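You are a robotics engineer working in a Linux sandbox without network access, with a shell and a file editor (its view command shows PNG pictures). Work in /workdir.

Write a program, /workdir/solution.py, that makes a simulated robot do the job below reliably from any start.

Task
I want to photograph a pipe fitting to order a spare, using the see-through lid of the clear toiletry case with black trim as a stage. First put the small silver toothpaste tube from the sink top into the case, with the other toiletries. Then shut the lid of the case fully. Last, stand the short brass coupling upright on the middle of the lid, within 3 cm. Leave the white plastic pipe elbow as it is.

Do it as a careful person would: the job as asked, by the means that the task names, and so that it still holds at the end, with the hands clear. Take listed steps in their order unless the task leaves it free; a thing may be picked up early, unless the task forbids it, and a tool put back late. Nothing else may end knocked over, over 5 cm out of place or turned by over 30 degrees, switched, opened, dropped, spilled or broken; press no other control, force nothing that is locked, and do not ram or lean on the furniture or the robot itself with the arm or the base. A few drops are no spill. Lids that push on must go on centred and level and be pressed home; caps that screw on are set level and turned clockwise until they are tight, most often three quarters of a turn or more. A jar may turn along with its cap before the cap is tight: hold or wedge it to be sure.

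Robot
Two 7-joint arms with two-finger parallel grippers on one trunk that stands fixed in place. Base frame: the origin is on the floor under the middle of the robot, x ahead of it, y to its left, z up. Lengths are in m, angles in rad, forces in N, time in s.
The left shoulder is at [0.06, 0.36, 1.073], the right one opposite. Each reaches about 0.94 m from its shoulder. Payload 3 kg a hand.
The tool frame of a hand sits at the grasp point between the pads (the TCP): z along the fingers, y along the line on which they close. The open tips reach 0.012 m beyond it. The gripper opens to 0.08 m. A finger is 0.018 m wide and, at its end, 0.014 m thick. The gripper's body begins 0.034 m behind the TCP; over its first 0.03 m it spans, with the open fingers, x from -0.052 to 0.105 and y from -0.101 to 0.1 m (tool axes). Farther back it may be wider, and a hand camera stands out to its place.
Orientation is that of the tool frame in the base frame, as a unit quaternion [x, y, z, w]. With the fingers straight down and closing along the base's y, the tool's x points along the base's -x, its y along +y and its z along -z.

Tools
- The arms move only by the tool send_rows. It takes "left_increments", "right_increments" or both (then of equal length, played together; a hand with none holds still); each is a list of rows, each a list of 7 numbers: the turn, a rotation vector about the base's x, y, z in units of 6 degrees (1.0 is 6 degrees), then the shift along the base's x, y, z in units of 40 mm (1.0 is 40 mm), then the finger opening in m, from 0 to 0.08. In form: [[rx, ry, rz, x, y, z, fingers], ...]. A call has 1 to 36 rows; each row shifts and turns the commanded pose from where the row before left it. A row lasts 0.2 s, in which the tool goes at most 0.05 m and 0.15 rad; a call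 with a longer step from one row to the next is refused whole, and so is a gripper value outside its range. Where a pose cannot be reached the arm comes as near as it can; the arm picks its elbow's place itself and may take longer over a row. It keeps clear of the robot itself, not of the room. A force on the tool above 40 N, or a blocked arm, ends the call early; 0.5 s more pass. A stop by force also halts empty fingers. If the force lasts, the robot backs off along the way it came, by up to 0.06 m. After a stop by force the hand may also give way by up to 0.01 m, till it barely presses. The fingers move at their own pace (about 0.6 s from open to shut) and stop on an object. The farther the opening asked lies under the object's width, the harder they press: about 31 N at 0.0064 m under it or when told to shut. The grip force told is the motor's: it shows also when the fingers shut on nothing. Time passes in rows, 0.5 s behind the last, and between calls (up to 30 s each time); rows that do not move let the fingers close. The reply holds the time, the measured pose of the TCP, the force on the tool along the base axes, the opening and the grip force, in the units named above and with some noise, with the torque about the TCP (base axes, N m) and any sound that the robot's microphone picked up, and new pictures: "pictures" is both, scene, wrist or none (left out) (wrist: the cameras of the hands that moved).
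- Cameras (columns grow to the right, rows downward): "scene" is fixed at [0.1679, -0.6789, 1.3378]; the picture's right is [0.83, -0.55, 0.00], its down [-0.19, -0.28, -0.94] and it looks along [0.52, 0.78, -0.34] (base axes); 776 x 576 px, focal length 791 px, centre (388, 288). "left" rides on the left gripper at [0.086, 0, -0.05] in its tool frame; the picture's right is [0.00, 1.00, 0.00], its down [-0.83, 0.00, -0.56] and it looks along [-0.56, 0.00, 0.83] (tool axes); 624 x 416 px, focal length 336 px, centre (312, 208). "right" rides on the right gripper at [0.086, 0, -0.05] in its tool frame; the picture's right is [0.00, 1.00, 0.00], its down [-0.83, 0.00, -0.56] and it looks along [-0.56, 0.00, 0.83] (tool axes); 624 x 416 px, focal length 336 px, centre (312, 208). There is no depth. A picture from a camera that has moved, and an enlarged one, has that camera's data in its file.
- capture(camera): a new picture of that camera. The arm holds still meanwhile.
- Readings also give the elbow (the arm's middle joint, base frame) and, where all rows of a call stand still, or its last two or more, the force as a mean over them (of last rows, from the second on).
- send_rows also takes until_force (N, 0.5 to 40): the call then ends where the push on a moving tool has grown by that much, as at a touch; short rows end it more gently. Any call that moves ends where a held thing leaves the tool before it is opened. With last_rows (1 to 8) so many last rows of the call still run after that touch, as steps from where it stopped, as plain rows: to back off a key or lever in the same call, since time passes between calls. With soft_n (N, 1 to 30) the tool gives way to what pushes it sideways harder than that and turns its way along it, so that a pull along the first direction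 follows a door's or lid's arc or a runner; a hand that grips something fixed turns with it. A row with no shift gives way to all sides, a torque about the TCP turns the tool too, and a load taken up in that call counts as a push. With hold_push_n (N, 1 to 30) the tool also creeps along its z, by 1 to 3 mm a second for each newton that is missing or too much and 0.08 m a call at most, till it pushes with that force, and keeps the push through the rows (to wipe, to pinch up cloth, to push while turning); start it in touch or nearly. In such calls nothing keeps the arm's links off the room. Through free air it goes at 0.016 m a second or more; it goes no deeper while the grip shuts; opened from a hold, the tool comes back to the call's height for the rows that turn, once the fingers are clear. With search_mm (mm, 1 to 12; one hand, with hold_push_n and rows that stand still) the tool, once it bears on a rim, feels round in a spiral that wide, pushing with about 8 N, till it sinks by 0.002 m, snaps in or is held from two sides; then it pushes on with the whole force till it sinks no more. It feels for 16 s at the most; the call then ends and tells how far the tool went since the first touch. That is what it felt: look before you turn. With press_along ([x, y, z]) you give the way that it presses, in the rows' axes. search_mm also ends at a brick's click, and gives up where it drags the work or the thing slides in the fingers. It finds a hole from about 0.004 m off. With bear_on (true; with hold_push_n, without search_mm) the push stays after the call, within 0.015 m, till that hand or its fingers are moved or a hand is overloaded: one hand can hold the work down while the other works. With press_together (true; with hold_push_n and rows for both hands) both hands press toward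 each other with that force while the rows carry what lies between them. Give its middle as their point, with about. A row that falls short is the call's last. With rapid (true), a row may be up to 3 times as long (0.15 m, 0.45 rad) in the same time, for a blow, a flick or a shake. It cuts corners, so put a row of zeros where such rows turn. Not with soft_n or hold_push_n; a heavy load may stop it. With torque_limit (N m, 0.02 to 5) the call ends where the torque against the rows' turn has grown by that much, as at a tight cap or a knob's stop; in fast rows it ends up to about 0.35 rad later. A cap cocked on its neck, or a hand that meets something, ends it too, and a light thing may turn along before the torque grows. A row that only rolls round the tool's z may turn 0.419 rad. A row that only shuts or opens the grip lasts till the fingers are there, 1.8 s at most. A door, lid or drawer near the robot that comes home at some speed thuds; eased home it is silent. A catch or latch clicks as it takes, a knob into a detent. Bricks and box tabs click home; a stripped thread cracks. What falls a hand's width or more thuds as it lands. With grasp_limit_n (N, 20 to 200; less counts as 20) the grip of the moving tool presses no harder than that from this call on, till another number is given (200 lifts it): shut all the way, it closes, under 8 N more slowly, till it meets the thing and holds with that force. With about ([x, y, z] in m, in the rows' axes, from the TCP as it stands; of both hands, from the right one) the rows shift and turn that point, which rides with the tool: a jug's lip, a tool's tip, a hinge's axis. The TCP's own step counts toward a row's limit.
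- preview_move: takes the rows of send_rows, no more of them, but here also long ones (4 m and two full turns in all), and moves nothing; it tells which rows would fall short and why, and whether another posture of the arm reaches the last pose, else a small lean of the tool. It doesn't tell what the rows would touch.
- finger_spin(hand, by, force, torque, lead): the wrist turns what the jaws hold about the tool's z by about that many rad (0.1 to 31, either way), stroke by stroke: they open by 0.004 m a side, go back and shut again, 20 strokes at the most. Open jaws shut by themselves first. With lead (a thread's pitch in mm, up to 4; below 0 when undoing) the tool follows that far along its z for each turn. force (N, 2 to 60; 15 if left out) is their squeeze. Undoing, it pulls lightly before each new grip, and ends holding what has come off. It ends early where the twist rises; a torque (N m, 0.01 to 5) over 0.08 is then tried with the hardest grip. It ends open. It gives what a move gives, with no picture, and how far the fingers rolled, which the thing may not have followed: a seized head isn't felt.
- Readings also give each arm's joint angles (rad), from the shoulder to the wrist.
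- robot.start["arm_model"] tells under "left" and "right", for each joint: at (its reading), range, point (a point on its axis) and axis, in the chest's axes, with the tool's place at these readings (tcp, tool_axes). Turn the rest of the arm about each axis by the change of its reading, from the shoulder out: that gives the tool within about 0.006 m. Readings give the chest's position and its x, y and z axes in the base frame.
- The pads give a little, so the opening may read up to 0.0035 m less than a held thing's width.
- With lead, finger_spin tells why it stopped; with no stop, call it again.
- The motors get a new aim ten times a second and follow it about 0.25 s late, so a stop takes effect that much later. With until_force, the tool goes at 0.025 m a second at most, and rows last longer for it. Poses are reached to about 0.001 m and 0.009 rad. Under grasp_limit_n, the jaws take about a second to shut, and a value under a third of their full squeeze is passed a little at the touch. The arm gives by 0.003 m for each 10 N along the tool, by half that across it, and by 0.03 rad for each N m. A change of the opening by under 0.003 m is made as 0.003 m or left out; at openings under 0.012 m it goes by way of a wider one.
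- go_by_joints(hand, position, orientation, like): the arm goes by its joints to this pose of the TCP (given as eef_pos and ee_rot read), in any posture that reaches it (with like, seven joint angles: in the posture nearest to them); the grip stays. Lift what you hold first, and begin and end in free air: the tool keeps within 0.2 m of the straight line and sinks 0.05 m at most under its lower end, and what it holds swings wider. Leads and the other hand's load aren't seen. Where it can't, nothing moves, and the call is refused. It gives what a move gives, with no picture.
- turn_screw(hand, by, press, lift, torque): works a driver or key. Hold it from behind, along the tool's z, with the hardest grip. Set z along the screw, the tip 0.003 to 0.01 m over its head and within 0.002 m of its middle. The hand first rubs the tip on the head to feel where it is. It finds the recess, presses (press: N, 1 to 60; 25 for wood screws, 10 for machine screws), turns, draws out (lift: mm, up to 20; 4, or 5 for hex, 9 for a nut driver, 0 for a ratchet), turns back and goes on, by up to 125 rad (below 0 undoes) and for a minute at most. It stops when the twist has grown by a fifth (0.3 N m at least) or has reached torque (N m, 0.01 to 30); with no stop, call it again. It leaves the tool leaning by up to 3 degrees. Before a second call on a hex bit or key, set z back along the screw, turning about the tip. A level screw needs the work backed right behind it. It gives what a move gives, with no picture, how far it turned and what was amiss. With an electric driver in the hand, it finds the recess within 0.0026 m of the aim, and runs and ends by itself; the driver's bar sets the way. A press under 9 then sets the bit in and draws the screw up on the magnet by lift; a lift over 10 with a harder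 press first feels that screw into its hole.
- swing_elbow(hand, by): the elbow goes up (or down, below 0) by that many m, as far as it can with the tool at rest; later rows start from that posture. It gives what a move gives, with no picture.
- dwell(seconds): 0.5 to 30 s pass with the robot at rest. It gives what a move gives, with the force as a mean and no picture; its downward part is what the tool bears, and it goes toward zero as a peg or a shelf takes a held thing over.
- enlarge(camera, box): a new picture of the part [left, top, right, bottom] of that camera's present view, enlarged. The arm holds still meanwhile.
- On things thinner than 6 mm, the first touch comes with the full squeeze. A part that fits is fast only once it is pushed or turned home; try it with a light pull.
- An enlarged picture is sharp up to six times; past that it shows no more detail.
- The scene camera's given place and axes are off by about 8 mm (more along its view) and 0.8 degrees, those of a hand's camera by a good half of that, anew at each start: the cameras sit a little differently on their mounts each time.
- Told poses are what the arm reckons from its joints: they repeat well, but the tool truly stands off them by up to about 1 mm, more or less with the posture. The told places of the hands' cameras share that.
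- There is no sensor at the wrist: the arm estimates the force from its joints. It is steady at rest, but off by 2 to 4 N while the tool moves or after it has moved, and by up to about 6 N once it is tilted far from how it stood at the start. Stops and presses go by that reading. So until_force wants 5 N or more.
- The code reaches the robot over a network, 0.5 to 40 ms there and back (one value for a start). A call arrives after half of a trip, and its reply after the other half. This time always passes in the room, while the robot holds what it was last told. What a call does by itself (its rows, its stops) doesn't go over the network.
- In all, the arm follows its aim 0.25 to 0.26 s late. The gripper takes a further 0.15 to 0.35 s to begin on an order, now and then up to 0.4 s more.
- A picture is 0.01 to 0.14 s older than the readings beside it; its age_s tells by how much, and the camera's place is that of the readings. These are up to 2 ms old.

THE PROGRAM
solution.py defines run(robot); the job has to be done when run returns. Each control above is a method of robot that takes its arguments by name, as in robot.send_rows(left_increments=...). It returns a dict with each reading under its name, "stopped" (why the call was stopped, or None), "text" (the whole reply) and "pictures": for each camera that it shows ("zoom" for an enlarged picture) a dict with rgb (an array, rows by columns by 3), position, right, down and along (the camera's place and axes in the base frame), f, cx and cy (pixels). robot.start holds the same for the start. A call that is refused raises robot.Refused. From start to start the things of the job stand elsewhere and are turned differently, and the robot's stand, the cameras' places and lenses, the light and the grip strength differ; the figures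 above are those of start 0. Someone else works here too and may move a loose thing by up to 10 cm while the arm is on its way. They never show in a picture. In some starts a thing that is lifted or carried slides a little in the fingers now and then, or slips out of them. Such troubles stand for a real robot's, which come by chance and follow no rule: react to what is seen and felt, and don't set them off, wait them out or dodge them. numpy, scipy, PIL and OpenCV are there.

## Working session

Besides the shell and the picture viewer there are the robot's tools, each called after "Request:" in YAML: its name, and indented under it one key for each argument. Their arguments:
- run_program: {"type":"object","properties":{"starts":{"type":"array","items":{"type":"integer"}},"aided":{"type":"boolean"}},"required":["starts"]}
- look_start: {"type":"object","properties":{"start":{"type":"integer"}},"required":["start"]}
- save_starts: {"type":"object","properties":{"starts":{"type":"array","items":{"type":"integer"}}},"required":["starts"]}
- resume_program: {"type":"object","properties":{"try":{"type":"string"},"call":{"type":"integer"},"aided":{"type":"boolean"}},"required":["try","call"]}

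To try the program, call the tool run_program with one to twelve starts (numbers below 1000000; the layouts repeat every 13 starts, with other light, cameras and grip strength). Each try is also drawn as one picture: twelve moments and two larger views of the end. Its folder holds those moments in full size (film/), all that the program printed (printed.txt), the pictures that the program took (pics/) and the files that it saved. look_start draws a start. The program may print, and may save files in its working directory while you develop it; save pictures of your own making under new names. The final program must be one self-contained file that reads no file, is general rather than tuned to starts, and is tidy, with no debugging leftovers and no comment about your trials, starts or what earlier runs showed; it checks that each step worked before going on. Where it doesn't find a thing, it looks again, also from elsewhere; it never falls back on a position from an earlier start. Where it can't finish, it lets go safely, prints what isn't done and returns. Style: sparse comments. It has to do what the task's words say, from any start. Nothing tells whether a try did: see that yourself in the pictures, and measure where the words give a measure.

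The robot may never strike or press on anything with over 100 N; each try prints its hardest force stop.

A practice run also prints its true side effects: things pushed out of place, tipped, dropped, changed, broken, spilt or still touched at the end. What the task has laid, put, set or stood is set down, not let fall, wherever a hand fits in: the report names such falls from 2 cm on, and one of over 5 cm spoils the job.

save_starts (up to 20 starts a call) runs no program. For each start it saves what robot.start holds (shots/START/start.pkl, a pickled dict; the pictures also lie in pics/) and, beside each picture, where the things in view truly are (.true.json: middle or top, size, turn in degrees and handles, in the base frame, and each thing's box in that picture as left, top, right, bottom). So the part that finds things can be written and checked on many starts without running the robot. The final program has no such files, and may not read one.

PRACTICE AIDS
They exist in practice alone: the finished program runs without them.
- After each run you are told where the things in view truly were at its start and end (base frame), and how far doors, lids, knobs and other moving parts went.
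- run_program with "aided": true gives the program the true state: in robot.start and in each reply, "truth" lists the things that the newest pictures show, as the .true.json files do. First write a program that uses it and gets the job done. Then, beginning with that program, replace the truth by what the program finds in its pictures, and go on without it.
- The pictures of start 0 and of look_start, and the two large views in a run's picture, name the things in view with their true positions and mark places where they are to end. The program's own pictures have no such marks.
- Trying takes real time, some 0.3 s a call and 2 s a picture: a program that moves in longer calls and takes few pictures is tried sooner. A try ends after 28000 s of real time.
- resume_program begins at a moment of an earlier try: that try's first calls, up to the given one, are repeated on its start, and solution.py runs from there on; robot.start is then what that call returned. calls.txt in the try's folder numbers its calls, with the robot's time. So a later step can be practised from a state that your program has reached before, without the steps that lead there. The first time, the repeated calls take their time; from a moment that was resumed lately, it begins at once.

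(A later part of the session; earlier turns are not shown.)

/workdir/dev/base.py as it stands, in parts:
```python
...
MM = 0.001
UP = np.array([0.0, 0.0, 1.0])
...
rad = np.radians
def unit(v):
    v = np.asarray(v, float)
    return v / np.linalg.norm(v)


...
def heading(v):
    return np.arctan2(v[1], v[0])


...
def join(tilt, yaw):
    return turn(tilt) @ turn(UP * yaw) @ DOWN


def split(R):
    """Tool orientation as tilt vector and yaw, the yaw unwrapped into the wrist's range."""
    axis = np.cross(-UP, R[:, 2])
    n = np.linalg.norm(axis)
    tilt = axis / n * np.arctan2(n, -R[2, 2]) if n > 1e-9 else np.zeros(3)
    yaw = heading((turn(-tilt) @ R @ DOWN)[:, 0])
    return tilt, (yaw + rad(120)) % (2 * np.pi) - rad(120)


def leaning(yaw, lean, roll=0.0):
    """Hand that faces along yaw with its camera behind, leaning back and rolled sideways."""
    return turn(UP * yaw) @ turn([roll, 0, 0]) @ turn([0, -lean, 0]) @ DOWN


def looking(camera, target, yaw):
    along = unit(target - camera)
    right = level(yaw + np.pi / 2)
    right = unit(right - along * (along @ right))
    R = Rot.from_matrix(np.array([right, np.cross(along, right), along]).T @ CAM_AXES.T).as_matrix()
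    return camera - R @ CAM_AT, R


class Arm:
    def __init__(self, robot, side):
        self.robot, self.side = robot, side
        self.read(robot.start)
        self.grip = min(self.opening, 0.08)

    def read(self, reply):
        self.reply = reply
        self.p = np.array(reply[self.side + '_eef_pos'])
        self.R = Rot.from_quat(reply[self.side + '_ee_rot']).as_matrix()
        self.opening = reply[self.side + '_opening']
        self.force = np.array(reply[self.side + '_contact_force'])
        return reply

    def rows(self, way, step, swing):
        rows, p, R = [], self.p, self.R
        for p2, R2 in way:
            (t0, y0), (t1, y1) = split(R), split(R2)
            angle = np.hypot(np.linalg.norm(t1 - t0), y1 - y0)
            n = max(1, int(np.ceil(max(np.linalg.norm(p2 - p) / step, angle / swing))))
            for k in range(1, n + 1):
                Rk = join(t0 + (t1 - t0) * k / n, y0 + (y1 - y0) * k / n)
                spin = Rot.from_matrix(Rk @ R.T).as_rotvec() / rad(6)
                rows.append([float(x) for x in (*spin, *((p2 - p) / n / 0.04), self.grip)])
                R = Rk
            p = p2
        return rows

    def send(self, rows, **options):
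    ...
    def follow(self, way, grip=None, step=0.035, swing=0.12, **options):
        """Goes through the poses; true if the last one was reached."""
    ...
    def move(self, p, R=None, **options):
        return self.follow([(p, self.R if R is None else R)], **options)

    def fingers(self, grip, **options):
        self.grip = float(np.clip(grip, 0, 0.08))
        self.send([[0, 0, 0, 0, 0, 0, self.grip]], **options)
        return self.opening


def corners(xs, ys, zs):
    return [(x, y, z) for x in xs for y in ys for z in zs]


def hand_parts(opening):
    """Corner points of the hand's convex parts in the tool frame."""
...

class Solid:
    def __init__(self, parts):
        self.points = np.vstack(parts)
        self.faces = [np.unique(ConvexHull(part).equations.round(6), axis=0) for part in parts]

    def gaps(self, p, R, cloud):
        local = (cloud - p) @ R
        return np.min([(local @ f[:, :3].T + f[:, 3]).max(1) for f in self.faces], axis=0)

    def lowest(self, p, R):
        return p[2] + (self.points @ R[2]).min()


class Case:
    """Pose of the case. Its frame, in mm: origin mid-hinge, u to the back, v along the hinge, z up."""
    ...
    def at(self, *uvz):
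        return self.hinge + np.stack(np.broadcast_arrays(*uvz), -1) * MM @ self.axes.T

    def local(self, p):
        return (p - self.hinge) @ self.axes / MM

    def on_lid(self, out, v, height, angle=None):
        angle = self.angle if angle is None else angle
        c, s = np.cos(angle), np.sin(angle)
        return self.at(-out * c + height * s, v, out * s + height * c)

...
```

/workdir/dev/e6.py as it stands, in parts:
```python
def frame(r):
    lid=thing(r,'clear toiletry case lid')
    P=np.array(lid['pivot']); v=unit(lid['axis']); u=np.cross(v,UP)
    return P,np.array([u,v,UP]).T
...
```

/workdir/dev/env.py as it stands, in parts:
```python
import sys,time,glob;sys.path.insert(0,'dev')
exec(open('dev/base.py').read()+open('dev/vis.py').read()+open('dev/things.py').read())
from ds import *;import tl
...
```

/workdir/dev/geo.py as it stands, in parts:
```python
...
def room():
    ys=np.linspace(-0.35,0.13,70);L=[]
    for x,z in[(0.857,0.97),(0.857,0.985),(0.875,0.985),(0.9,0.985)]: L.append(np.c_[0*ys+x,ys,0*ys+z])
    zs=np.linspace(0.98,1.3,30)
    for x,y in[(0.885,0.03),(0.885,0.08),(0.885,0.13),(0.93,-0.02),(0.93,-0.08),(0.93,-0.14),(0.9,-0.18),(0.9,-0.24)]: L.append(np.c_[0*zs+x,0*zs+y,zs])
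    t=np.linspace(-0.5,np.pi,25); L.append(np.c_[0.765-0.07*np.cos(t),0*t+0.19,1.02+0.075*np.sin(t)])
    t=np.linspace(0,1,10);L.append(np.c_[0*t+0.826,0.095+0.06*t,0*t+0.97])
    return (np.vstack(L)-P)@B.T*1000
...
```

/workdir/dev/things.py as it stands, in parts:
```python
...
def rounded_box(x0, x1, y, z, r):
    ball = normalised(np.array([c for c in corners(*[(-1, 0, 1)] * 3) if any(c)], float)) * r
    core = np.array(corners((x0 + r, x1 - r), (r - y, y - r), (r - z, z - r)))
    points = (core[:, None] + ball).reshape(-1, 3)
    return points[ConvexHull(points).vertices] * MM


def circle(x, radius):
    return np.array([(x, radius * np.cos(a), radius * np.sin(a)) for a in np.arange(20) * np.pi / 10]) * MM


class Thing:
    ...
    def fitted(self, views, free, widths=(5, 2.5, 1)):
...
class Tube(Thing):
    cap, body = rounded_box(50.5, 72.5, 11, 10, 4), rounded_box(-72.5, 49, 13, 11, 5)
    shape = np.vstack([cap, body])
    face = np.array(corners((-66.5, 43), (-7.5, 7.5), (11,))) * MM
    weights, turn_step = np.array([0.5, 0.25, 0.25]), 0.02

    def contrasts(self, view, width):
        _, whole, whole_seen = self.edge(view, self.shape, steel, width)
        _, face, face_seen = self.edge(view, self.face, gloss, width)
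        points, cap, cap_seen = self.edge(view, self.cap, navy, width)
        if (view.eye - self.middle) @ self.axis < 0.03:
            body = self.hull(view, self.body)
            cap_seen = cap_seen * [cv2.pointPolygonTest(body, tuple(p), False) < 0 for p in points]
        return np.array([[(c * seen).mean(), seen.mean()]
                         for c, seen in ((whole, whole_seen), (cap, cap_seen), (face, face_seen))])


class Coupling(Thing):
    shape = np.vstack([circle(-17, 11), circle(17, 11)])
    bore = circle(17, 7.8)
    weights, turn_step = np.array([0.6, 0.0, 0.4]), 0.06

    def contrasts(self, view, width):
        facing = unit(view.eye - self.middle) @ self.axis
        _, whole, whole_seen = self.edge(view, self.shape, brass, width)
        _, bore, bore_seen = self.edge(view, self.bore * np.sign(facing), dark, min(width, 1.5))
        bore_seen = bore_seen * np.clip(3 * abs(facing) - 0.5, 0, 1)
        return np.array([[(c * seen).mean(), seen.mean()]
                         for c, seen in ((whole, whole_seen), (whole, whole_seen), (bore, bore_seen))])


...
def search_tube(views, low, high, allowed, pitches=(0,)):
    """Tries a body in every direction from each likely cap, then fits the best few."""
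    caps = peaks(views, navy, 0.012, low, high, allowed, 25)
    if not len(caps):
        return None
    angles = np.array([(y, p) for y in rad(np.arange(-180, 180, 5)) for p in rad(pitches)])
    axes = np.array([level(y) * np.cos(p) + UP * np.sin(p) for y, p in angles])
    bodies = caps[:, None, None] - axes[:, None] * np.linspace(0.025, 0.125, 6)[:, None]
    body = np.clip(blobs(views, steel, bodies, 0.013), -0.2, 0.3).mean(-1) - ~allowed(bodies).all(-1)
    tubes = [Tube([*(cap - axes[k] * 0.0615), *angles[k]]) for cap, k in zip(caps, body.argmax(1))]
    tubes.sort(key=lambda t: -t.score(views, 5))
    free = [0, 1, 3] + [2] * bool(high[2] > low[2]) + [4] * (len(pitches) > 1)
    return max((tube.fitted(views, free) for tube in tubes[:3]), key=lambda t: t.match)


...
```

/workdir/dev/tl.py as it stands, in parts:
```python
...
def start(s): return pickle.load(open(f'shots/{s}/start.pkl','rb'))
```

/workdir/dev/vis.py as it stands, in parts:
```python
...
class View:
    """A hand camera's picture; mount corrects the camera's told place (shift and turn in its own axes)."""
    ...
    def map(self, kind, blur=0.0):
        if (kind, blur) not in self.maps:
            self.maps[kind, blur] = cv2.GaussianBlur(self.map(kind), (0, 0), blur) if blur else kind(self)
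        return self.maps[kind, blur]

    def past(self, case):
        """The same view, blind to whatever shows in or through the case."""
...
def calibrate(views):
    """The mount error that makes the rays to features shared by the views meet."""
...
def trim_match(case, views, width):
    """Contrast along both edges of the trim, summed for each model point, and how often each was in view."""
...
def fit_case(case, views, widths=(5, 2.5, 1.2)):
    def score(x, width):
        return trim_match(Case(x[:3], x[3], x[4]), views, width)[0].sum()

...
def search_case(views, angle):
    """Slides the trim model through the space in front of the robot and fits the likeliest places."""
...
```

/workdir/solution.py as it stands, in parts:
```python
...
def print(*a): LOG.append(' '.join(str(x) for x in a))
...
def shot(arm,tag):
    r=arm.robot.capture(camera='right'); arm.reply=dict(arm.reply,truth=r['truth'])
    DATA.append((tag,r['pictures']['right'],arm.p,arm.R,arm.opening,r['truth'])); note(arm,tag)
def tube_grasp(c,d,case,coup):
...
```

```bash
cd /workdir; python3 - <<'E'
s=open('dev/things.py').read()
s=s.replace("rounded_box(50.5, 72.5, 11, 10, 4), rounded_box(-72.5, 49, 13, 11, 5)","rounded_box(47.5, 72, 10.3, 10.3, 4), rounded_box(-72, 46, 12, 11, 6)")
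s=s.replace("corners((-66.5, 43), (-7.5, 7.5), (11,))","corners((-67, 41.5), (-8, 8), (10.3,))")
s=s.replace("axes[k] * 0.0615","axes[k] * 0.06")
s=s.replace('''    return max((tube.fitted(views, free) for tube in tubes[:3]), key=lambda t: t.match)''','''    tubes = [tube.fitted(views, free) for tube in tubes[:3]]
    return max(tubes, key=lambda t: t.match + t.score(views, 1.5) / len(views))''')
s=s.replace('''    weights, turn_step = np.array([0.5, 0.25, 0.25]), 0.02
''','''    weights, turn_step, sure = np.array([0.5, 0.25, 0.25]), 0.02, 0.24
    name = 'toothpaste tube'

    def cloud(self):
        return self.middle + np.array(corners(np.linspace(-72.5, 72.5, 20), (-13, 13), (-11, 11))) * MM @ self.axes.T

    def rest(self):
        return 0.011
''')
s=s.replace('''    weights, turn_step = np.array([0.6, 0.0, 0.4]), 0.06
''','''    weights, turn_step, sure = np.array([0.6, 0.0, 0.4]), 0.06, 0.4
    name = 'brass coupling'

    def cloud(self):
        return self.middle + np.vstack([circle(x, 11.5) for x in (-17, 0, 17)]) @ self.axes.T

    def rest(self):
        return 0.017 if self.standing() else 0.0113

    def standing(self):
        return abs(self.axis[2]) > 0.9
''')
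open('dev/things.py','w').write(s)
s=open('dev/base.py').read()
s=s.replace("(yaw + rad(120)) % (2 * np.pi) - rad(120)","(yaw + rad(100)) % (2 * np.pi) - rad(100)")
s=s.replace('''    def rows(self, way, step, swing):
        rows, p, R = [], self.p, self.R
        for p2, R2 in way:
            (t0, y0), (t1, y1) = split(R), split(R2)
            angle = np.hypot(np.linalg.norm(t1 - t0), y1 - y0)
            n = max(1, int(np.ceil(max(np.linalg.norm(p2 - p) / step, angle / swing))))
            for k in range(1, n + 1):
                Rk = join(t0 + (t1 - t0) * k / n, y0 + (y1 - y0) * k / n)
                spin = Rot.from_matrix(Rk @ R.T).as_rotvec() / rad(6)
                rows.append([float(x) for x in (*spin, *((p2 - p) / n / 0.04), self.grip)])
                R = Rk
            p = p2
        return rows
''','''    def rows(self, way, step=0.035, swing=0.12):
        poses = steps_along([(self.p, self.R), *way], step, swing)
        return [[float(x) for x in (*Rot.from_matrix(R2 @ R.T).as_rotvec() / rad(6), *(p2 - p) / 0.04, self.grip)]
                for (p, R), (p2, R2) in zip(poses, poses[1:])]
''')
s=s.replace('''class Arm:''','''def steps_along(way, step, swing):
    poses = [way[0]]
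    for (p, R), (p2, R2) in zip(way, way[1:]):
        (t, yaw), (t2, yaw2) = split(R), split(R2)
        n = max(np.linalg.norm(p2 - p) / step, np.hypot(np.linalg.norm(t2 - t), yaw2 - yaw) / swing, 1)
        poses += [(p + (p2 - p) * k, join(t + (t2 - t) * k, yaw + (yaw2 - yaw) * k))
                  for k in np.linspace(0, 1, int(np.ceil(n)) + 1)[1:]]
    return poses


class Arm:''')
s=s.replace('''    def lowest(self, p, R):
        return p[2] + (self.points @ R[2]).min()
''','''    def placed(self, p, R):
        return p + self.points @ R.T
''')
s=s.replace('''class Solid:
    def __init__(self, parts):
''','''class Solid:
    """The hand, with what it holds, as convex parts."""

    def __init__(self, opening, held=()):
        parts = hand_parts(opening) + list(held)
''')
open('dev/base.py','w').write(s)
E
cat > dev/job.py <<'E'


class Stuck(Exception):
    pass


class Job:
    def __init__(self, robot):
        self.robot, self.arm = robot, Arm(robot, 'right')
        self.mount = np.zeros(6)
        self.views = [View(robot.start['pictures']['right'], self.mount, self.arm.opening)]
        self.case = self.counter = self.held = None
        self.things, self.sightings = {}, {}

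    # Moving

    def obstacles(self, but=None):
        return np.vstack([self.case.cloud()] + [t.cloud() for kind, t in self.things.items() if kind is not but])

    def gap(self, solid, poses, cloud):
        """Least distance to the cloud, the counter and the wall side behind the case."""
        least = 0.05
        for p, R in poses:
            points = solid.placed(p, R)
            near = cloud[((cloud > points.min(0) - least) & (cloud < points.max(0) + least)).all(1)]
            least = min(least, solid.gaps(p, R, near).min(initial=least),
                        self.case.hinge[0] + 0.08 - points[:, 0].max(),
                        3 * (points[:, 2].min() - (self.counter or 0)))
        return least

    def travel(self, p, R, grip=None):
        """Goes straight to the pose, or over the top where something is in the way."""
        arm = self.arm
        here, way = (arm.p, arm.R), [(p, R)]
        if self.case:
            solid, cloud = Solid(max(arm.opening, grip or 0)), self.obstacles()
            enough = min(0.02, self.gap(solid, [here, (p, R)], cloud) - MM)
            for rise in (0, 0.04, 0.08, 0.14, 0.2):
                if self.gap(solid, steps_along([here, *way], 0.02, 0.15), cloud) > enough:
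                    break
                top = max(arm.p[2], p[2]) + rise
                way = [(np.r_[arm.p[:2], top], arm.R), (np.r_[p[:2], top], R), (p, R)]
        return arm.follow(way, grip=grip)

    # Looking

    def look(self):
        return View(self.robot.capture(camera='right')['pictures']['right'], self.mount, self.arm.opening)

    def look_at(self, target, offset, yaw):
        """A picture of the target with the camera at that offset from it, or farther off if it's tight there."""
        for scale in (1, 1.15, 1.3, 1.5):
            pose = looking(target + scale * np.array(offset), target, yaw)
            if not self.case or self.gap(Solid(0.08), [pose], self.obstacles()) > 0.02:
                break
        self.travel(*pose, grip=0.08)
        return self.look()

    def case_views(self):
        case = self.case
        shots = [((-160, 0, 210), 0.0), ((-90, -140, 200), 1.0)]
        if split(self.arm.R)[1] > case.yaw + 0.5:
            shots.reverse()
        return [self.look_at(case.at(-30, 0, 0), case.axes @ offset * MM, case.yaw + yaw) for offset, yaw in shots]

    def recalibrate(self, views):
        self.views += views
        self.mount, _ = calibrate(self.views)

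    def overview(self, middle):
        return [self.look_at(middle, (-0.11, 0.0, 0.44), 0.0), self.look_at(middle, (0.03, -0.17, 0.39), 1.3)]

    def find_case(self, views=None):
        """Updates the case's pose and lid angle, searching anew if it isn't where it was."""
        if self.case:
            views = views or self.case_views()
            angles = [self.case.angle] + list(rad(np.arange(0, 96, 4)))
            guess = max((Case(self.case.hinge, self.case.yaw, a) for a in angles),
                        key=lambda c: trim_match(c, views, 6)[0].sum())
            case = fit_case(guess, views, (8, 4, 2, 1.2))
            if case.match > 0.3:
                self.case = case
                return views
        for middle in ((0.56, 0.0), (0.62, 0.15), (0.6, -0.15)):
            views = self.overview(np.r_[middle, 0.86])
            if not self.case:
                self.recalibrate(views)
                views = self.views
            for angle in (92, 0, 45):
                case = search_case(views, rad(angle))
                if case.match > 0.3:
                    self.case = case
                    return views
        raise Stuck('the case was not found')

    def outside_case(self, points):
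        u, v, z = np.moveaxis(self.case.local(points), -1, 0)
        return (abs(u + 33) > 42) | (abs(v) > 100) | (z < -100) | (z > 10)

    def settle(self, thing, views):
        """Takes a thing that is found at the counter's level as resting flat on it."""
        flat = abs(thing.pitch) < rad(12) or thing.pitch == np.pi / 2
        if self.counter and flat and abs(thing.middle[2] - thing.rest() - self.counter) < 0.006:
            thing = type(thing)([*thing.middle[:2], self.counter + thing.rest(), thing.yaw,
                                 thing.pitch if thing.pitch > 1 else 0])
            thing = thing.fitted(views, [0, 1] + [3] * (thing.pitch == 0), (2, 1))
        return thing

    def spot(self, kind, views):
        views = [view.past(self.case) for view in views]
        low, high = np.array([0.25, -0.3, self.case.hinge[2] - 0.25]), self.case.hinge + [0.04, 0.45, 0.0]
        thing = kind.search(views, low, high, self.outside_case)
        if thing and thing.match > kind.sure:
            self.things[kind], self.sightings[kind] = self.settle(thing, views), views
            return True
        self.things.pop(kind, None)
        return False

    def find(self, kind, near):
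        """Looks round the given place first, then over the counter and the basin."""
        front = self.case.at(-190, 0, -100)
        for middle in (np.r_[near[:2], front[2]], front, front + [0, 0.2, 0], front + [-0.12, 0, 0]):
            views = [self.look_at(middle, (-0.07, 0.0, 0.36), 0.0), self.look_at(middle, (-0.02, -0.13, 0.32), 1.2)]
            if self.spot(kind, views):
                return self.things[kind]
        raise Stuck(f'the {kind.name} was not found')

    def still_there(self, kind):
        """Checks in a new picture that the thing hasn't moved, and sharpens its pose."""
        thing, view = self.things[kind], self.look().past(self.case)
        free = [0, 1] + [3] * (abs(thing.pitch) < 1)
        seen = thing.fitted([view], free, (2.5, 1))
        if seen.match < kind.sure or np.linalg.norm(seen.cloud() - thing.cloud(), axis=1).max() > 0.007:
            return False
        self.sightings[kind] = self.sightings[kind][-2:] + [view]
        self.things[kind] = thing.fitted(self.sightings[kind], free, (2, 1))
        return True

    def survey(self):
        Arm(self.robot, 'left').move(np.array([0.4, 0.38, 1.32]))
        self.find_case()
        self.recalibrate(self.case_views())
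        self.find_case(self.views[-4:])
        for kind in (Tube, Coupling):
            if not self.spot(kind, self.views[1:]):
                self.find(kind, self.case.at(-250, 0, 0))
        self.counter = np.mean([t.middle[2] - t.rest() for t in self.things.values()])
        for kind, thing in self.things.items():
            self.things[kind] = self.settle(thing, self.sightings[kind])

    # Picking up

    def best_grasp(self, kind, options):
        """Of (cost, offset from the thing's middle, orientation, way in), the cheapest that leaves the hand room."""
        solid, cloud, middle = Solid(OPEN), self.obstacles(kind), self.things[kind].middle
        best = (np.inf, None)
        for option in sorted(options, key=lambda o: o[0]):
            cost, offset, R, back = option
            if cost < best[0] and rad(-68) < split(R)[1] < rad(222):
                gap = self.gap(solid, [(middle + offset + back * d, R) for d in (0, 0.03, 0.06, 0.1)], cloud)
                if gap > 0.003:
                    best = min(best, (cost + max(0.011 - gap, 0) / MM, option), key=lambda b: b[0])
        return best[1]

    def pick(self, kind, options):
        """Grips the thing, finding it anew whenever it has moved; false if no option leaves room for the hand."""
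        arm = self.arm
        for _ in range(5):
            grasp = self.best_grasp(kind, options(self.things[kind]))
            if grasp is None:
                return False
            _, offset, R, back = grasp

            def spot(height):
                return self.things[kind].middle + offset + back * height

            if (self.travel(spot(0.1), R, OPEN) and self.still_there(kind)
                    and arm.move(spot(0.04), R) and self.still_there(kind)
                    and arm.move(spot(0), R, step=0.005, until_force=8)):
                if 0.018 < arm.fingers(0, grasp_limit_n=200) < 0.031:
                    thing = self.things.pop(kind)
                    self.held = Grip(thing, arm)
                    return True
                arm.fingers(OPEN)
            if arm.p[2] < spot(0.09)[2]:
                arm.move(spot(0.1), R)
            self.find(kind, self.things[kind].middle)
        raise Stuck(f'the {kind.name} could not be picked up')

    def carry(self, way, **options):
        """Moves with the held thing; false if it was lost, in which case it has been found again."""
        arm = self.arm
        arrived = arm.follow(way, **options)
        if arm.opening > 0.012 and 'left the tool' not in arm.text:
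            return True
        kind, self.held = type(self.held.thing), None
        place = arm.p
        arm.move(arm.p + UP * 0.06)
        self.find(kind, place)
        return False

    def way_to(self, goal, R):
        """A way for the held thing that stays low over the counter and rises in front of the case."""
        arm, case = self.arm, self.case
        solid, cloud = self.held.solid(arm.opening), self.obstacles()
        back, here = -case.axes[:, 0], (arm.p, arm.R)
        ahead = (solid.placed(*here) - arm.p)[solid.placed(*here)[:, 2] < case.hinge[2] + 0.1] @ -back
        offset = self.held.middle(*here) - arm.p
        ways = []
        for lift in (0.015, 0.045, 0.1):
            for extra in (0.0, 0.03, 0.07):
                stage = case.at(-105, 0, 0) + back * (ahead.max() + extra)
                stage -= case.axes[:, 1] * (offset @ case.axes[:, 1])
                stage[2] = arm.p[2] + lift
                for first in (lift, 0.005):
                    way = [(arm.p + UP * first, arm.R), (stage, arm.R), (np.r_[stage[:2], goal[2] - 0.02], arm.R), (goal, R)]
                    gap = self.gap(solid, steps_along(way, 0.015, 0.1), cloud)
                    if gap > 0.008:
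                        return way
                    ways.append((gap, way))
        return max(ways, key=lambda w: w[0])[1]

    # The three steps

    def pack_tube(self):
        arm = self.arm
        for _ in range(5):
            if not self.pick(Tube, tube_grasps):
                raise Stuck('there is no room to grip the tube')
            case, grip = self.case, self.held
            far = np.sign(grip.middle(np.zeros(3), np.eye(3))[0] * -1)
            on_cap = grip.axes[0, 0] > 0
            middle, angles = ((-32, 2, 0), (88, 20, -42)) if on_cap else ((-31, 4, 2), (88, 24, -46))
            axes = case.axes @ Rot.from_euler('ZYX', angles, degrees=True).as_matrix()
            lean = np.arctan2(abs(grip.axes[2, 0]), abs(grip.axes[0, 0])) * np.sign(grip.axes[2, 0] * -grip.axes[0, 0])
            R = axes @ leaning(0, lean)
            over = case.at(*middle) - grip.middle(np.zeros(3), R) + case.axes @ [-0.03, 0, 0.06]
            way = self.way_to(over + case.axes @ [-0.04, 0, 0.0], R)
            if not (self.carry(way[:2], step=0.015) and self.carry(way[2:] + [(over, R)], step=0.025)):
                continue
            self.look()
            p = case.at(*middle) - grip.middle(np.zeros(3), R)
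            if not self.carry([(p, R)], step=0.005, until_force=8):
                continue
            arm.fingers(arm.opening + 0.007)
            self.held = None
            arm.move(arm.p + case.axes @ [-0.035, 0, 0.045], step=0.015)
            self.find_case()
            return
        raise Stuck('the tube is not in the case')

    def swing_lid(self):
        """Pinches the handle and leads it round the hinge, so that the light case isn't tipped."""
        arm, case, end = self.arm, self.case, rad(38)

        def hand(angle):
            share = (rad(92) - angle) / (rad(92) - end)
            return join(-case.axes[:, 1] * rad(22 + 26 * share), case.yaw + np.pi / 2), -10 + 2 * share

        R, height = hand(case.angle)
        self.travel(case.on_lid(140, -5, height - 10), R, 0.035)
        self.look()
        if arm.move(case.on_lid(88, -5, height), R, step=0.005, until_force=8) and arm.fingers(0, grasp_limit_n=20) > 0.008:
            # A slight pull away from the hinge is harmless; a push would shoot the case backward.
            arm.follow([(case.on_lid(88 + 2 * (np.cos(a) - np.cos(case.angle)), -5, hand(a)[1], a), hand(a)[0])
                        for a in np.linspace(case.angle, end, 9)[1:]], step=0.005, swing=0.04)
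            self.case = case = Case(case.hinge, case.yaw, end)
        arm.fingers(0.03, grasp_limit_n=200)
        arm.move(arm.p + case.on_lid(26, 0, 0) - case.hinge, step=0.01)

    def press_lid(self):
        """Pushes the handle down with the shut fingertips till the catch clicks; true if it did."""
        arm, case = self.arm, self.case
        R = join(-case.axes[:, 1] * rad(20), case.yaw + np.pi / 2)
        behind = np.cross(case.axes[:, 1], -R[:, 2])

        def tips(angle, above=0.0):
            return case.on_lid(82, -5, -8, angle) - R[:, 2] * (0.02 + above) - behind * 0.004

        self.travel(tips(case.angle, 0.015), R, 0.0)
        self.look()
        arm.follow([(tips(a), R) for a in np.linspace(max(case.angle, rad(4)), rad(4), 6)], step=0.005)
        for depth in np.arange(0, 0.0151, 0.0015):
            if 'click' in arm.text or np.linalg.norm(arm.force) > 30:
                break
            arm.move(tips(rad(2), -depth), R, step=0.002)
        clicked = 'click' in arm.text
        arm.move(tips(0, 0.045), R, step=0.015)
        self.case = Case(case.hinge, case.yaw, 0.0)
        return clicked

    def shut_lid(self):
        for _ in range(4):
            if self.case.angle > rad(48):
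                self.swing_lid()
            clicked = self.press_lid()
            self.find_case()
            if self.case.angle < rad(1.7 if clicked else 1.0):
                return
        raise Stuck('the lid is not fully shut')

    def stand_coupling(self):
        arm = self.arm
        for _ in range(5):
            if not self.pick(Coupling, lambda c: coupling_grasps(c, self.case)):
                raise Stuck('there is no room to grip the coupling')
            case, grip = self.case, self.held
            lean = upright_lean(grip.axes[:, 0])
            R = leaning(case.yaw + np.pi * (lean < 0), lean)
            p = case.at(-33.5, 0, 22.5 + 17) - grip.middle(np.zeros(3), R)
            way = self.way_to(p + case.axes @ [-0.06, 0, 0.02], R)
            if not (self.carry(way[:2], step=0.015) and self.carry(way[2:] + [(p + UP * 0.015, R)], step=0.025)):
                continue
            self.look()
            if not self.carry([(p - UP * 0.006, R)], step=0.002, until_force=5):
                continue
            arm.fingers(OPEN)
            self.held = None
            arm.move(arm.p - R[:, 2] * 0.06, step=0.02)
            self.look()
            self.find_case()
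            return
        raise Stuck('the coupling does not stand on the lid')


OPEN = 0.046


class Grip:
    """Where a held thing sits in the tool frame."""

    def __init__(self, thing, arm):
        self.thing, self.taken = thing, (arm.p, arm.R)
        self.offset = arm.R.T @ (thing.middle - arm.p) * [1, 0, 1]
        self.axes = arm.R.T @ thing.axes

    def middle(self, p, R):
        return p + R @ self.offset

    def solid(self, opening):
        return Solid(opening, [self.offset + (self.thing.cloud() - self.thing.middle) @ self.taken[1]])


def tube_grasps(tube):
    """Grips on either end, with the rest of the tube pointing away from the hand's camera."""
    options = []
    for far, reach in ((1, 0.055), (-1, 0.06)):
        yaw, pitch = heading(far * tube.axis), far * tube.pitch
        for lean in (15, 8, 0, 24):
            for roll in (0, 7, -7, 14, -14):
                R = leaning(yaw, rad(lean) + pitch, rad(roll))
                offset = -far * reach * tube.axis + tube.axes[:, 2] * (7 + 0.62 * abs(roll)) * MM
                cost = 0.1 * abs(lean - 15) + 0.3 * abs(roll) + (far < 0) + 0.5 * abs(split(R)[1] - 1.3)
                options.append((cost, offset, R, UP))
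    return options


def upright_lean(axis):
    """The lean of the hand at which an axis, given in the tool frame, stands upright."""
    return np.arctan(axis[0] / axis[2]) if axis[2] else np.pi / 2


def coupling_grasps(coupling, case):
    options = []
    if coupling.standing():
        yaws, leans, height = case.yaw + rad(np.arange(-180, 180, 15)), (20, 30, -20, -30, -45, -55), 0.006
    else:
        yaws, leans, height = (coupling.yaw, coupling.yaw + np.pi), (-45, -38, -30, 30), 0.008
    for yaw in yaws:
        for lean in leans:
            R = leaning(yaw, rad(lean))
            away = unit(R[:, 2] * [1, 1, 0]) @ case.axes[:, 0]
            options.append((2 * (1 - away) + 0.05 * abs(lean - 20), UP * height, R, -R[:, 2]))
    return options


def run(robot):
    job = Job(robot)
    steps = [job.survey, job.pack_tube, job.shut_lid, job.stand_coupling]
    try:
        for step in steps:
            step()
    except (Stuck, robot.Refused) as why:
        print('Not done:', why)
E
python3 - <<'E'
s=open('/workdir/dev/things.py').read()
s+='''

Tube.search, Coupling.search = staticmethod(search_tube), staticmethod(search_coupling)
'''
open('/workdir/dev/things.py','w').write(s)
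E
cat > dev/hook.py <<'E'


import pickle, sys, time, traceback
_LOG, _DATA, _TRUE, _SEEN = [], [], {}, {}
_NAMES = ['travel toothpaste', 'brass coupling', 'clear toiletry case', 'clear toiletry case lid']
def _where():
    f = sys._getframe(2); names = []
    while f:
        if f.f_code.co_name in Job.__dict__ and f.f_code.co_name not in ('look', 'travel', 'look_at'): names.append(f.f_code.co_name)
        f = f.f_back
    return '<'.join(names[:2])
def _truth(r):
    out = []
    for t in r.get('truth', []):
        _TRUE[t['name']] = t
        if t['name'] in _NAMES:
            d = [t[k] for k in ('centre', 'yaw', 'tilt', 'now', 'pivot') if k in t and not (k == 'centre' and 'pivot' in t)]
            if _SEEN.get(t['name']) != d: out.append(t['name'].split()[-1] + ' ' + ' '.join(map(str, d)))
            _SEEN[t['name']] = d
    return ' | '.join(out)
_send = Arm.send
def _s(self, rows, **kw):
    r = _send(self, rows, **kw)
    extra = [x[:100] for x in self.text.split('\n') if x and not x.startswith(('left', 'right', 'chest', 'clock'))]
    t, y = split(self.R); hand = ''
    if _J and _J[0].held is not None and _TRUE:
        tt = _truth(r); n = _NAMES[isinstance(_J[0].held.thing, Coupling)]
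        hand = 'INHAND %s' % ((self.R.T @ (np.array(_TRUE[n]['centre']) - self.p) - _J[0].held.offset) * 1000).round() + ' ' + tt
    else: hand = _truth(r)
    _LOG.append('%5.1f %-24s %s t%.0f y%.0f F%s op %s %s %s' % (r['clock'], _where(), self.p.round(4), np.degrees(np.linalg.norm(t)), np.degrees(y), self.force.round(), self.opening, hand, ' '.join(extra)))
    return r
Arm.send = _s
def _look(self):
    r = self.robot.capture(camera='right'); tt = _truth(r)
    _DATA.append((_where(), r['pictures']['right'], self.arm.p, self.arm.R, self.arm.opening, list(_TRUE.values())))
    _LOG.append('      pic %d %s' % (len(_DATA) - 1, tt))
    return View(r['pictures']['right'], self.mount, self.arm.opening)
Job.look = _look
def _state(j):
    out = []
    if j.case:
        c = j.case; s = 'case %s %.1f %.1f m%.2f' % (c.hinge.round(4), np.degrees(c.yaw), np.degrees(c.angle), getattr(c, 'match', 0))
        l = _TRUE.get(_NAMES[3])
        if l: s += ' ERR %s %.1f' % (((c.hinge - l['pivot']) * 1000).round(1), np.degrees(c.angle) - l['now'])
        out.append(s)
    for k, t in j.things.items():
        s = '%s %s %s m%.2f' % (k.__name__, t.middle.round(4), np.degrees(t.pose[3:]).round(), t.match)
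        l = _TRUE.get(_NAMES[k is Coupling])
        if l: s += ' ERR %s' % ((t.middle - l['centre']) * 1000).round(1)
        out.append(s)
    return '; '.join(out)
def _wrap(name):
    f = getattr(Job, name)
    def g(self, *a, **k):
        r = f(self, *a, **k); _LOG.append('      %s -> %s: %s' % (name, r if isinstance(r, (bool, np.bool_)) else '', _state(self))); return r
    setattr(Job, name, g)
for _n in ('find_case', 'spot', 'still_there', 'survey', 'tube_is_in', 'coupling_stands', 'check_grip'):
    if hasattr(Job, _n): _wrap(_n)
_J = []
_init = Job.__init__
def _i(self, robot): _init(self, robot); _J.append(self); _LOG.append(_truth(robot.start))
Job.__init__ = _i
_run = run
def run(robot):
    try: _run(robot)
    finally:
        pickle.dump(_DATA, open('data.pkl', 'wb')); pickle.dump(_J[0].mount, open('mount.pkl', 'wb')); open('log.txt', 'w').write('\n'.join(_LOG) + '\n')
E
cat > dev/mk.sh <<'E'
cd /workdir; cat dev/base.py dev/vis.py dev/things.py dev/job.py > solution.py
[ "$1" = final ] || cat dev/hook.py >> solution.py
python3 -c "import solution"; rm -rf __pycache__
E
sh dev/mk.sh
```

```text
(no output)
```

Request:
run_program:
  starts: [3]
  aided: true

```text
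start 3: the program crashed; ended at 12 s after 9 calls; force stops 0; side effects: none; picture: runs/013_start3/film.png
truly, at the start (base frame, m): travel toothpaste middle [0.553, 0.001, 0.855], turned 152.0 degrees; clear toiletry case middle [0.715, 0.002, 0.907], turned -77.0 degrees; clear toiletry case lid middle [0.754, 0.034, 0.993], turned to 92.3 degrees (shut 0.0, open 95.0); brass coupling middle [0.441, -0.032, 0.861], turned -137.0 degrees; soap dispenser pump middle [0.756, 0.462, 1.002], slid to -0.0 (shut 0.0, open 0.014); sink hot tap middle [0.782, 0.315, 0.927], turned to 0.0 degrees (shut 0.0, open 80.0); bathroom window middle [0.906, -0.183, 1.246], slid to 0.0 (shut 0.0, open 0.46); sink cold tap middle [0.782, 0.196, 0.927], turned to 0.0 degrees (shut 0.0, open 80.0); soap dispenser middle [0.764, 0.457, 0.919], turned -125.0 degrees; oval sponge middle [0.773, 0.381, 0.877]; palm brush middle [0.762, 0.529, 0.902], turned -90.0 degrees; air freshener can button middle [0.403, -0.507, 0.968], slid to -0.0 (shut 0.0, open 0.004); plastic pipe elbow middle [0.542, 0.514, 0.855], turned -90.0 degrees; small hairbrush middle [0.687, 0.007, 0.9], turned -78.0 degrees; artificial boxwood middle [0.411, -0.326, 0.824], turned -95.0 degrees
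truly, at the end (base frame, m): travel toothpaste middle [0.553, 0.001, 0.855], turned 152.0 degrees; clear toiletry case middle [0.715, 0.002, 0.907], turned -77.0 degrees; clear toiletry case lid middle [0.754, 0.034, 0.993], turned to 92.3 degrees (shut 0.0, open 95.0); brass coupling middle [0.441, -0.032, 0.861], turned -137.0 degrees; small hairbrush middle [0.687, 0.007, 0.9], turned -78.0 degrees; toothbrush case middle [0.718, 0.027, 0.889], turned -72.0 degrees; travel spray middle [0.688, 0.016, 0.876], turned -73.0 degrees; sink cold tap middle [0.782, 0.196, 0.927], turned to 0.0 degrees (shut 0.0, open 80.0); bathroom window middle [0.906, -0.183, 1.246], slid to 0.0 (shut 0.0, open 0.46); pop-up rod middle [0.808, 0.256, 0.926], slid to -0.0 (shut 0.0, open 0.03); shower curtain middle [0.322, 0.651, 1.049], its own corners [[0.019, 0.652, 0.171], [0.655, 0.637, 0.171], [0.63, 0.677, 1.93], [0.05, 0.717, 1.93]], 3% lying open; sink hot tap middle [0.782, 0.315, 0.927], turned to 0.0 degrees (shut 0.0, open 80.0)
truly, parts that move: clear toiletry case lid turns from 0 (shut) to 95 (open) degrees: 92.3 at the start, 92.3 to 92.3 on the way, 92.3 at the end; soap dispenser pump slides from 0 (shut) to 14 (open) mm: -0 at the start, -0 to -0 on the way, -0 at the end; sink hot tap turns from 0 (shut) to 80 (open) degrees: 0 at the start, 0 to 0 on the way, 0 at the end; bathroom window slides from 0 (shut) to 460 (open) mm: 0 at the start, 0 to 0 on the way, 0 at the end; sink cold tap turns from 0 (shut) to 80 (open) degrees: 0 at the start, 0 to 0 on the way, 0 at the end; air freshener can button slides from 0 (shut) to 4 (open) mm: -0 at the start, -0 to -0 on the way, -0 at the end; pop-up rod slides from 0 (shut) to 30 (open) mm: -0 at the start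, -0 to -0 on the way, -0 at the end
Traceback (most recent call last):
  File "solution.py", line 1024, in run
    try: _run(robot)
         ~~~~^^^^^^^
  File "solution.py", line 957, in run
    step()
    ~~~~^^
  File "solution.py", line 1014, in g
    r = f(self, *a, **k); _LOG.append('      %s -> %s: %s' % (name, r if isinstance(r, (bool, np.bool_)) else '', _state(self))); return r
  File "solution.py", line 724, in survey
    self.things[kind] = self.settle(thing, self.sightings[kind])
                        ~~~~~~~~~~~^^^^^^^^^^^^^^^^^^^^^^^^^^^^^
  File "solution.py", line 681, in settle
    thing = thing.fitted(views, [0, 1] + [3] * (thing.pitch == 0), (2, 1))
                                         ~~~~^~~~~~~~~~~~~~~~~~~~
TypeError: can't multiply sequence by non-int of type 'numpy.bool'
```

```bash
cd /workdir; ls; ls dev runs; cat dev/mk.sh; wc -l dev/*.py; cat dev/base.py
```

```text
dev
pics
runs
shots
solution.py
start0
dev:
a1.py
ba.py
base.py
ds.py
e1.py
e2.py
e3.py
e4.py
e5.py
e6.py
env.py
geo.py
hook.py
job.py
lib.py
mk.sh
model0.py
mont.py
mounts.pkl
opt1.py
t1.py
t2.py
t3.py
t4.py
t5.py
t6.py
t7.py
t8.py
things.py
tl.py
vis.py

runs:
002_start0
003_start0
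004_start0
005_start7
006_start7
007_start7
008_start8
009_start8
010_start0
010_start1
010_start2
011_start0
012_start1
012_start10
012_start11
012_start12
012_start2
012_start3
012_start4
012_start5
012_start6
012_start7
012_start8
012_start9
013_start3
cd /workdir; cat dev/base.py dev/vis.py dev/things.py dev/job.py > solution.py
[ "$1" = final ] || cat dev/hook.py >> solution.py
python3 -c "import solution"; rm -rf __pycache__
  125 dev/a1.py
   51 dev/ba.py
  176 dev/base.py
    9 dev/ds.py
   19 dev/e1.py
   14 dev/e2.py
   40 dev/e3.py
   25 dev/e4.py
   31 dev/e5.py
   37 dev/e6.py
   31 dev/env.py
   49 dev/geo.py
   67 dev/hook.py
  384 dev/job.py
   63 dev/lib.py
   35 dev/model0.py
   13 dev/mont.py
   32 dev/opt1.py
   16 dev/t1.py
   18 dev/t2.py
   19 dev/t3.py
    9 dev/t4.py
   17 dev/t5.py
   10 dev/t6.py
   17 dev/t7.py
   15 dev/t8.py
  181 dev/things.py
    8 dev/tl.py
  218 dev/vis.py
 1729 total
import copy

import numpy as np
import cv2
from scipy.ndimage import maximum_filter
from scipy.optimize import least_squares, minimize
from scipy.spatial import ConvexHull
from scipy.spatial.transform import Rotation as Rot

MM = 0.001
UP = np.array([0.0, 0.0, 1.0])
DOWN = np.diag([-1.0, 1.0, -1.0])
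CAM_AT = np.array([0.086, 0.0, -0.051])
CAM_AXES = np.array([[0, 1, 0], [-0.8270, 0, -0.5622], [-0.5622, 0, 0.8270]]).T
rad = np.radians


def unit(v):
    v = np.asarray(v, float)
    return v / np.linalg.norm(v)


def turn(vector):
    return Rot.from_rotvec(vector).as_matrix()


def heading(v):
    return np.arctan2(v[1], v[0])


def level(angle):
    return np.array([np.cos(angle), np.sin(angle), 0.0])


def join(tilt, yaw):
    return turn(tilt) @ turn(UP * yaw) @ DOWN


def split(R):
    """Tool orientation as tilt vector and yaw, the yaw unwrapped into the wrist's range."""
    axis = np.cross(-UP, R[:, 2])
    n = np.linalg.norm(axis)
    tilt = axis / n * np.arctan2(n, -R[2, 2]) if n > 1e-9 else np.zeros(3)
    yaw = heading((turn(-tilt) @ R @ DOWN)[:, 0])
    return tilt, (yaw + rad(100)) % (2 * np.pi) - rad(100)


def leaning(yaw, lean, roll=0.0):
    """Hand that faces along yaw with its camera behind, leaning back and rolled sideways."""
    return turn(UP * yaw) @ turn([roll, 0, 0]) @ turn([0, -lean, 0]) @ DOWN


def looking(camera, target, yaw):
    along = unit(target - camera)
    right = level(yaw + np.pi / 2)
    right = unit(right - along * (along @ right))
    R = Rot.from_matrix(np.array([right, np.cross(along, right), along]).T @ CAM_AXES.T).as_matrix()
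    return camera - R @ CAM_AT, R


def steps_along(way, step, swing):
    poses = [way[0]]
    for (p, R), (p2, R2) in zip(way, way[1:]):
        (t, yaw), (t2, yaw2) = split(R), split(R2)
        n = max(np.linalg.norm(p2 - p) / step, np.hypot(np.linalg.norm(t2 - t), yaw2 - yaw) / swing, 1)
        poses += [(p + (p2 - p) * k, join(t + (t2 - t) * k, yaw + (yaw2 - yaw) * k))
                  for k in np.linspace(0, 1, int(np.ceil(n)) + 1)[1:]]
    return poses


class Arm:
    def __init__(self, robot, side):
        self.robot, self.side = robot, side
        self.read(robot.start)
        self.grip = min(self.opening, 0.08)

    def read(self, reply):
        self.reply = reply
        self.p = np.array(reply[self.side + '_eef_pos'])
        self.R = Rot.from_quat(reply[self.side + '_ee_rot']).as_matrix()
        self.opening = reply[self.side + '_opening']
        self.force = np.array(reply[self.side + '_contact_force'])
        return reply

    def rows(self, way, step=0.035, swing=0.12):
        poses = steps_along([(self.p, self.R), *way], step, swing)
        return [[float(x) for x in (*Rot.from_matrix(R2 @ R.T).as_rotvec() / rad(6), *(p2 - p) / 0.04, self.grip)]
                for (p, R), (p2, R2) in zip(poses, poses[1:])]

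    def send(self, rows, **options):
        self.text = ''
        for i in range(0, len(rows), 36):
            self.read(self.robot.send_rows(**{self.side + '_increments': rows[i:i + 36]}, **options))
            self.text += self.reply['text']
            if self.reply['stopped']:
                break
        return self.reply

    def follow(self, way, grip=None, step=0.035, swing=0.12, **options):
        """Goes through the poses; true if the last one was reached."""
        if grip is not None:
            self.grip = grip
        self.send(self.rows(way, step, swing), **options)
        p, R = way[-1]
        return (not self.reply['stopped'] and np.linalg.norm(self.p - p) < 4 * MM
                and Rot.from_matrix(self.R @ R.T).magnitude() < 0.04)

    def move(self, p, R=None, **options):
        return self.follow([(p, self.R if R is None else R)], **options)

    def fingers(self, grip, **options):
        self.grip = float(np.clip(grip, 0, 0.08))
        self.send([[0, 0, 0, 0, 0, 0, self.grip]], **options)
        return self.opening


def corners(xs, ys, zs):
    return [(x, y, z) for x in xs for y in ys for z in zs]


def hand_parts(opening):
    """Corner points of the hand's convex parts in the tool frame."""
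    half = opening / 2 / MM
    body = [(18, 95, -34), (21, 101, -43), (29, 98, -90), (32, 85, -110)]
    finger = [(9, 0, 12), (9, 14.5, 12), (9, 0, -8), (10.5, 26.5, -22), (10.5, 26.5, -34), (10.5, 10, -34)]
    parts = [[c for x, y, z in body for c in corners((-x, x), (-y, y), (z,))],
             corners((-52, -28), (-16, 16), (-86, -48)),
             [(x, y, z) for x, z in [(93, -48), (107, -69), (85, -85), (70, -64)] for y in (-14, 14)],
             corners((-45, 45), (-90, 90), (-230, -108))]
    parts += [[(sx * x, side * (half + y), z) for x, y, z in finger for sx in (1, -1)] for side in (1, -1)]
    return [np.array(part) * MM for part in parts]


class Solid:
    """The hand, with what it holds, as convex parts."""

    def __init__(self, opening, held=()):
        parts = hand_parts(opening) + list(held)
        self.points = np.vstack(parts)
        self.faces = [np.unique(ConvexHull(part).equations.round(6), axis=0) for part in parts]

    def gaps(self, p, R, cloud):
        local = (cloud - p) @ R
        return np.min([(local @ f[:, :3].T + f[:, 3]).max(1) for f in self.faces], axis=0)

    def placed(self, p, R):
        return p + self.points @ R.T


class Case:
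    """Pose of the case. Its frame, in mm: origin mid-hinge, u to the back, v along the hinge, z up."""

    def __init__(self, hinge, yaw, angle):
        self.hinge, self.yaw, self.angle = np.array(hinge, float), yaw, angle
        self.axes = turn(UP * yaw)

    def at(self, *uvz):
        return self.hinge + np.stack(np.broadcast_arrays(*uvz), -1) * MM @ self.axes.T

    def local(self, p):
        return (p - self.hinge) @ self.axes / MM

    def on_lid(self, out, v, height, angle=None):
        angle = self.angle if angle is None else angle
        c, s = np.cos(angle), np.sin(angle)
        return self.at(-out * c + height * s, v, out * s + height * c)

    def cloud(self, trim=2):
        v, u, bar = np.linspace(-94, 94, 40), np.linspace(-68, 2, 15), np.linspace(-29, 29, 13)
        dome = np.interp(abs(v), [0, 35, 62, 78, 94], [24, 24, 22, 16, 0])
        pieces = [self.on_lid(a, v, h) for a in np.linspace(0, 72, 15) for h in (0, dome)]
        pieces += [self.on_lid(82 + 8 * np.cos(t), bar, -8 + 8 * np.sin(t)) for t in np.arange(8) * np.pi / 4]
        for z in np.linspace(-2, -95, 12):
            w = np.interp(-z, [0, 50], [0, 7]) + trim
            pieces += [self.at(-67.5 - w, v, z), self.at(1.5 + w, v, z), self.at(u, -95 - w, z), self.at(u, 95 + w, z)]
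        return np.vstack(pieces)
```

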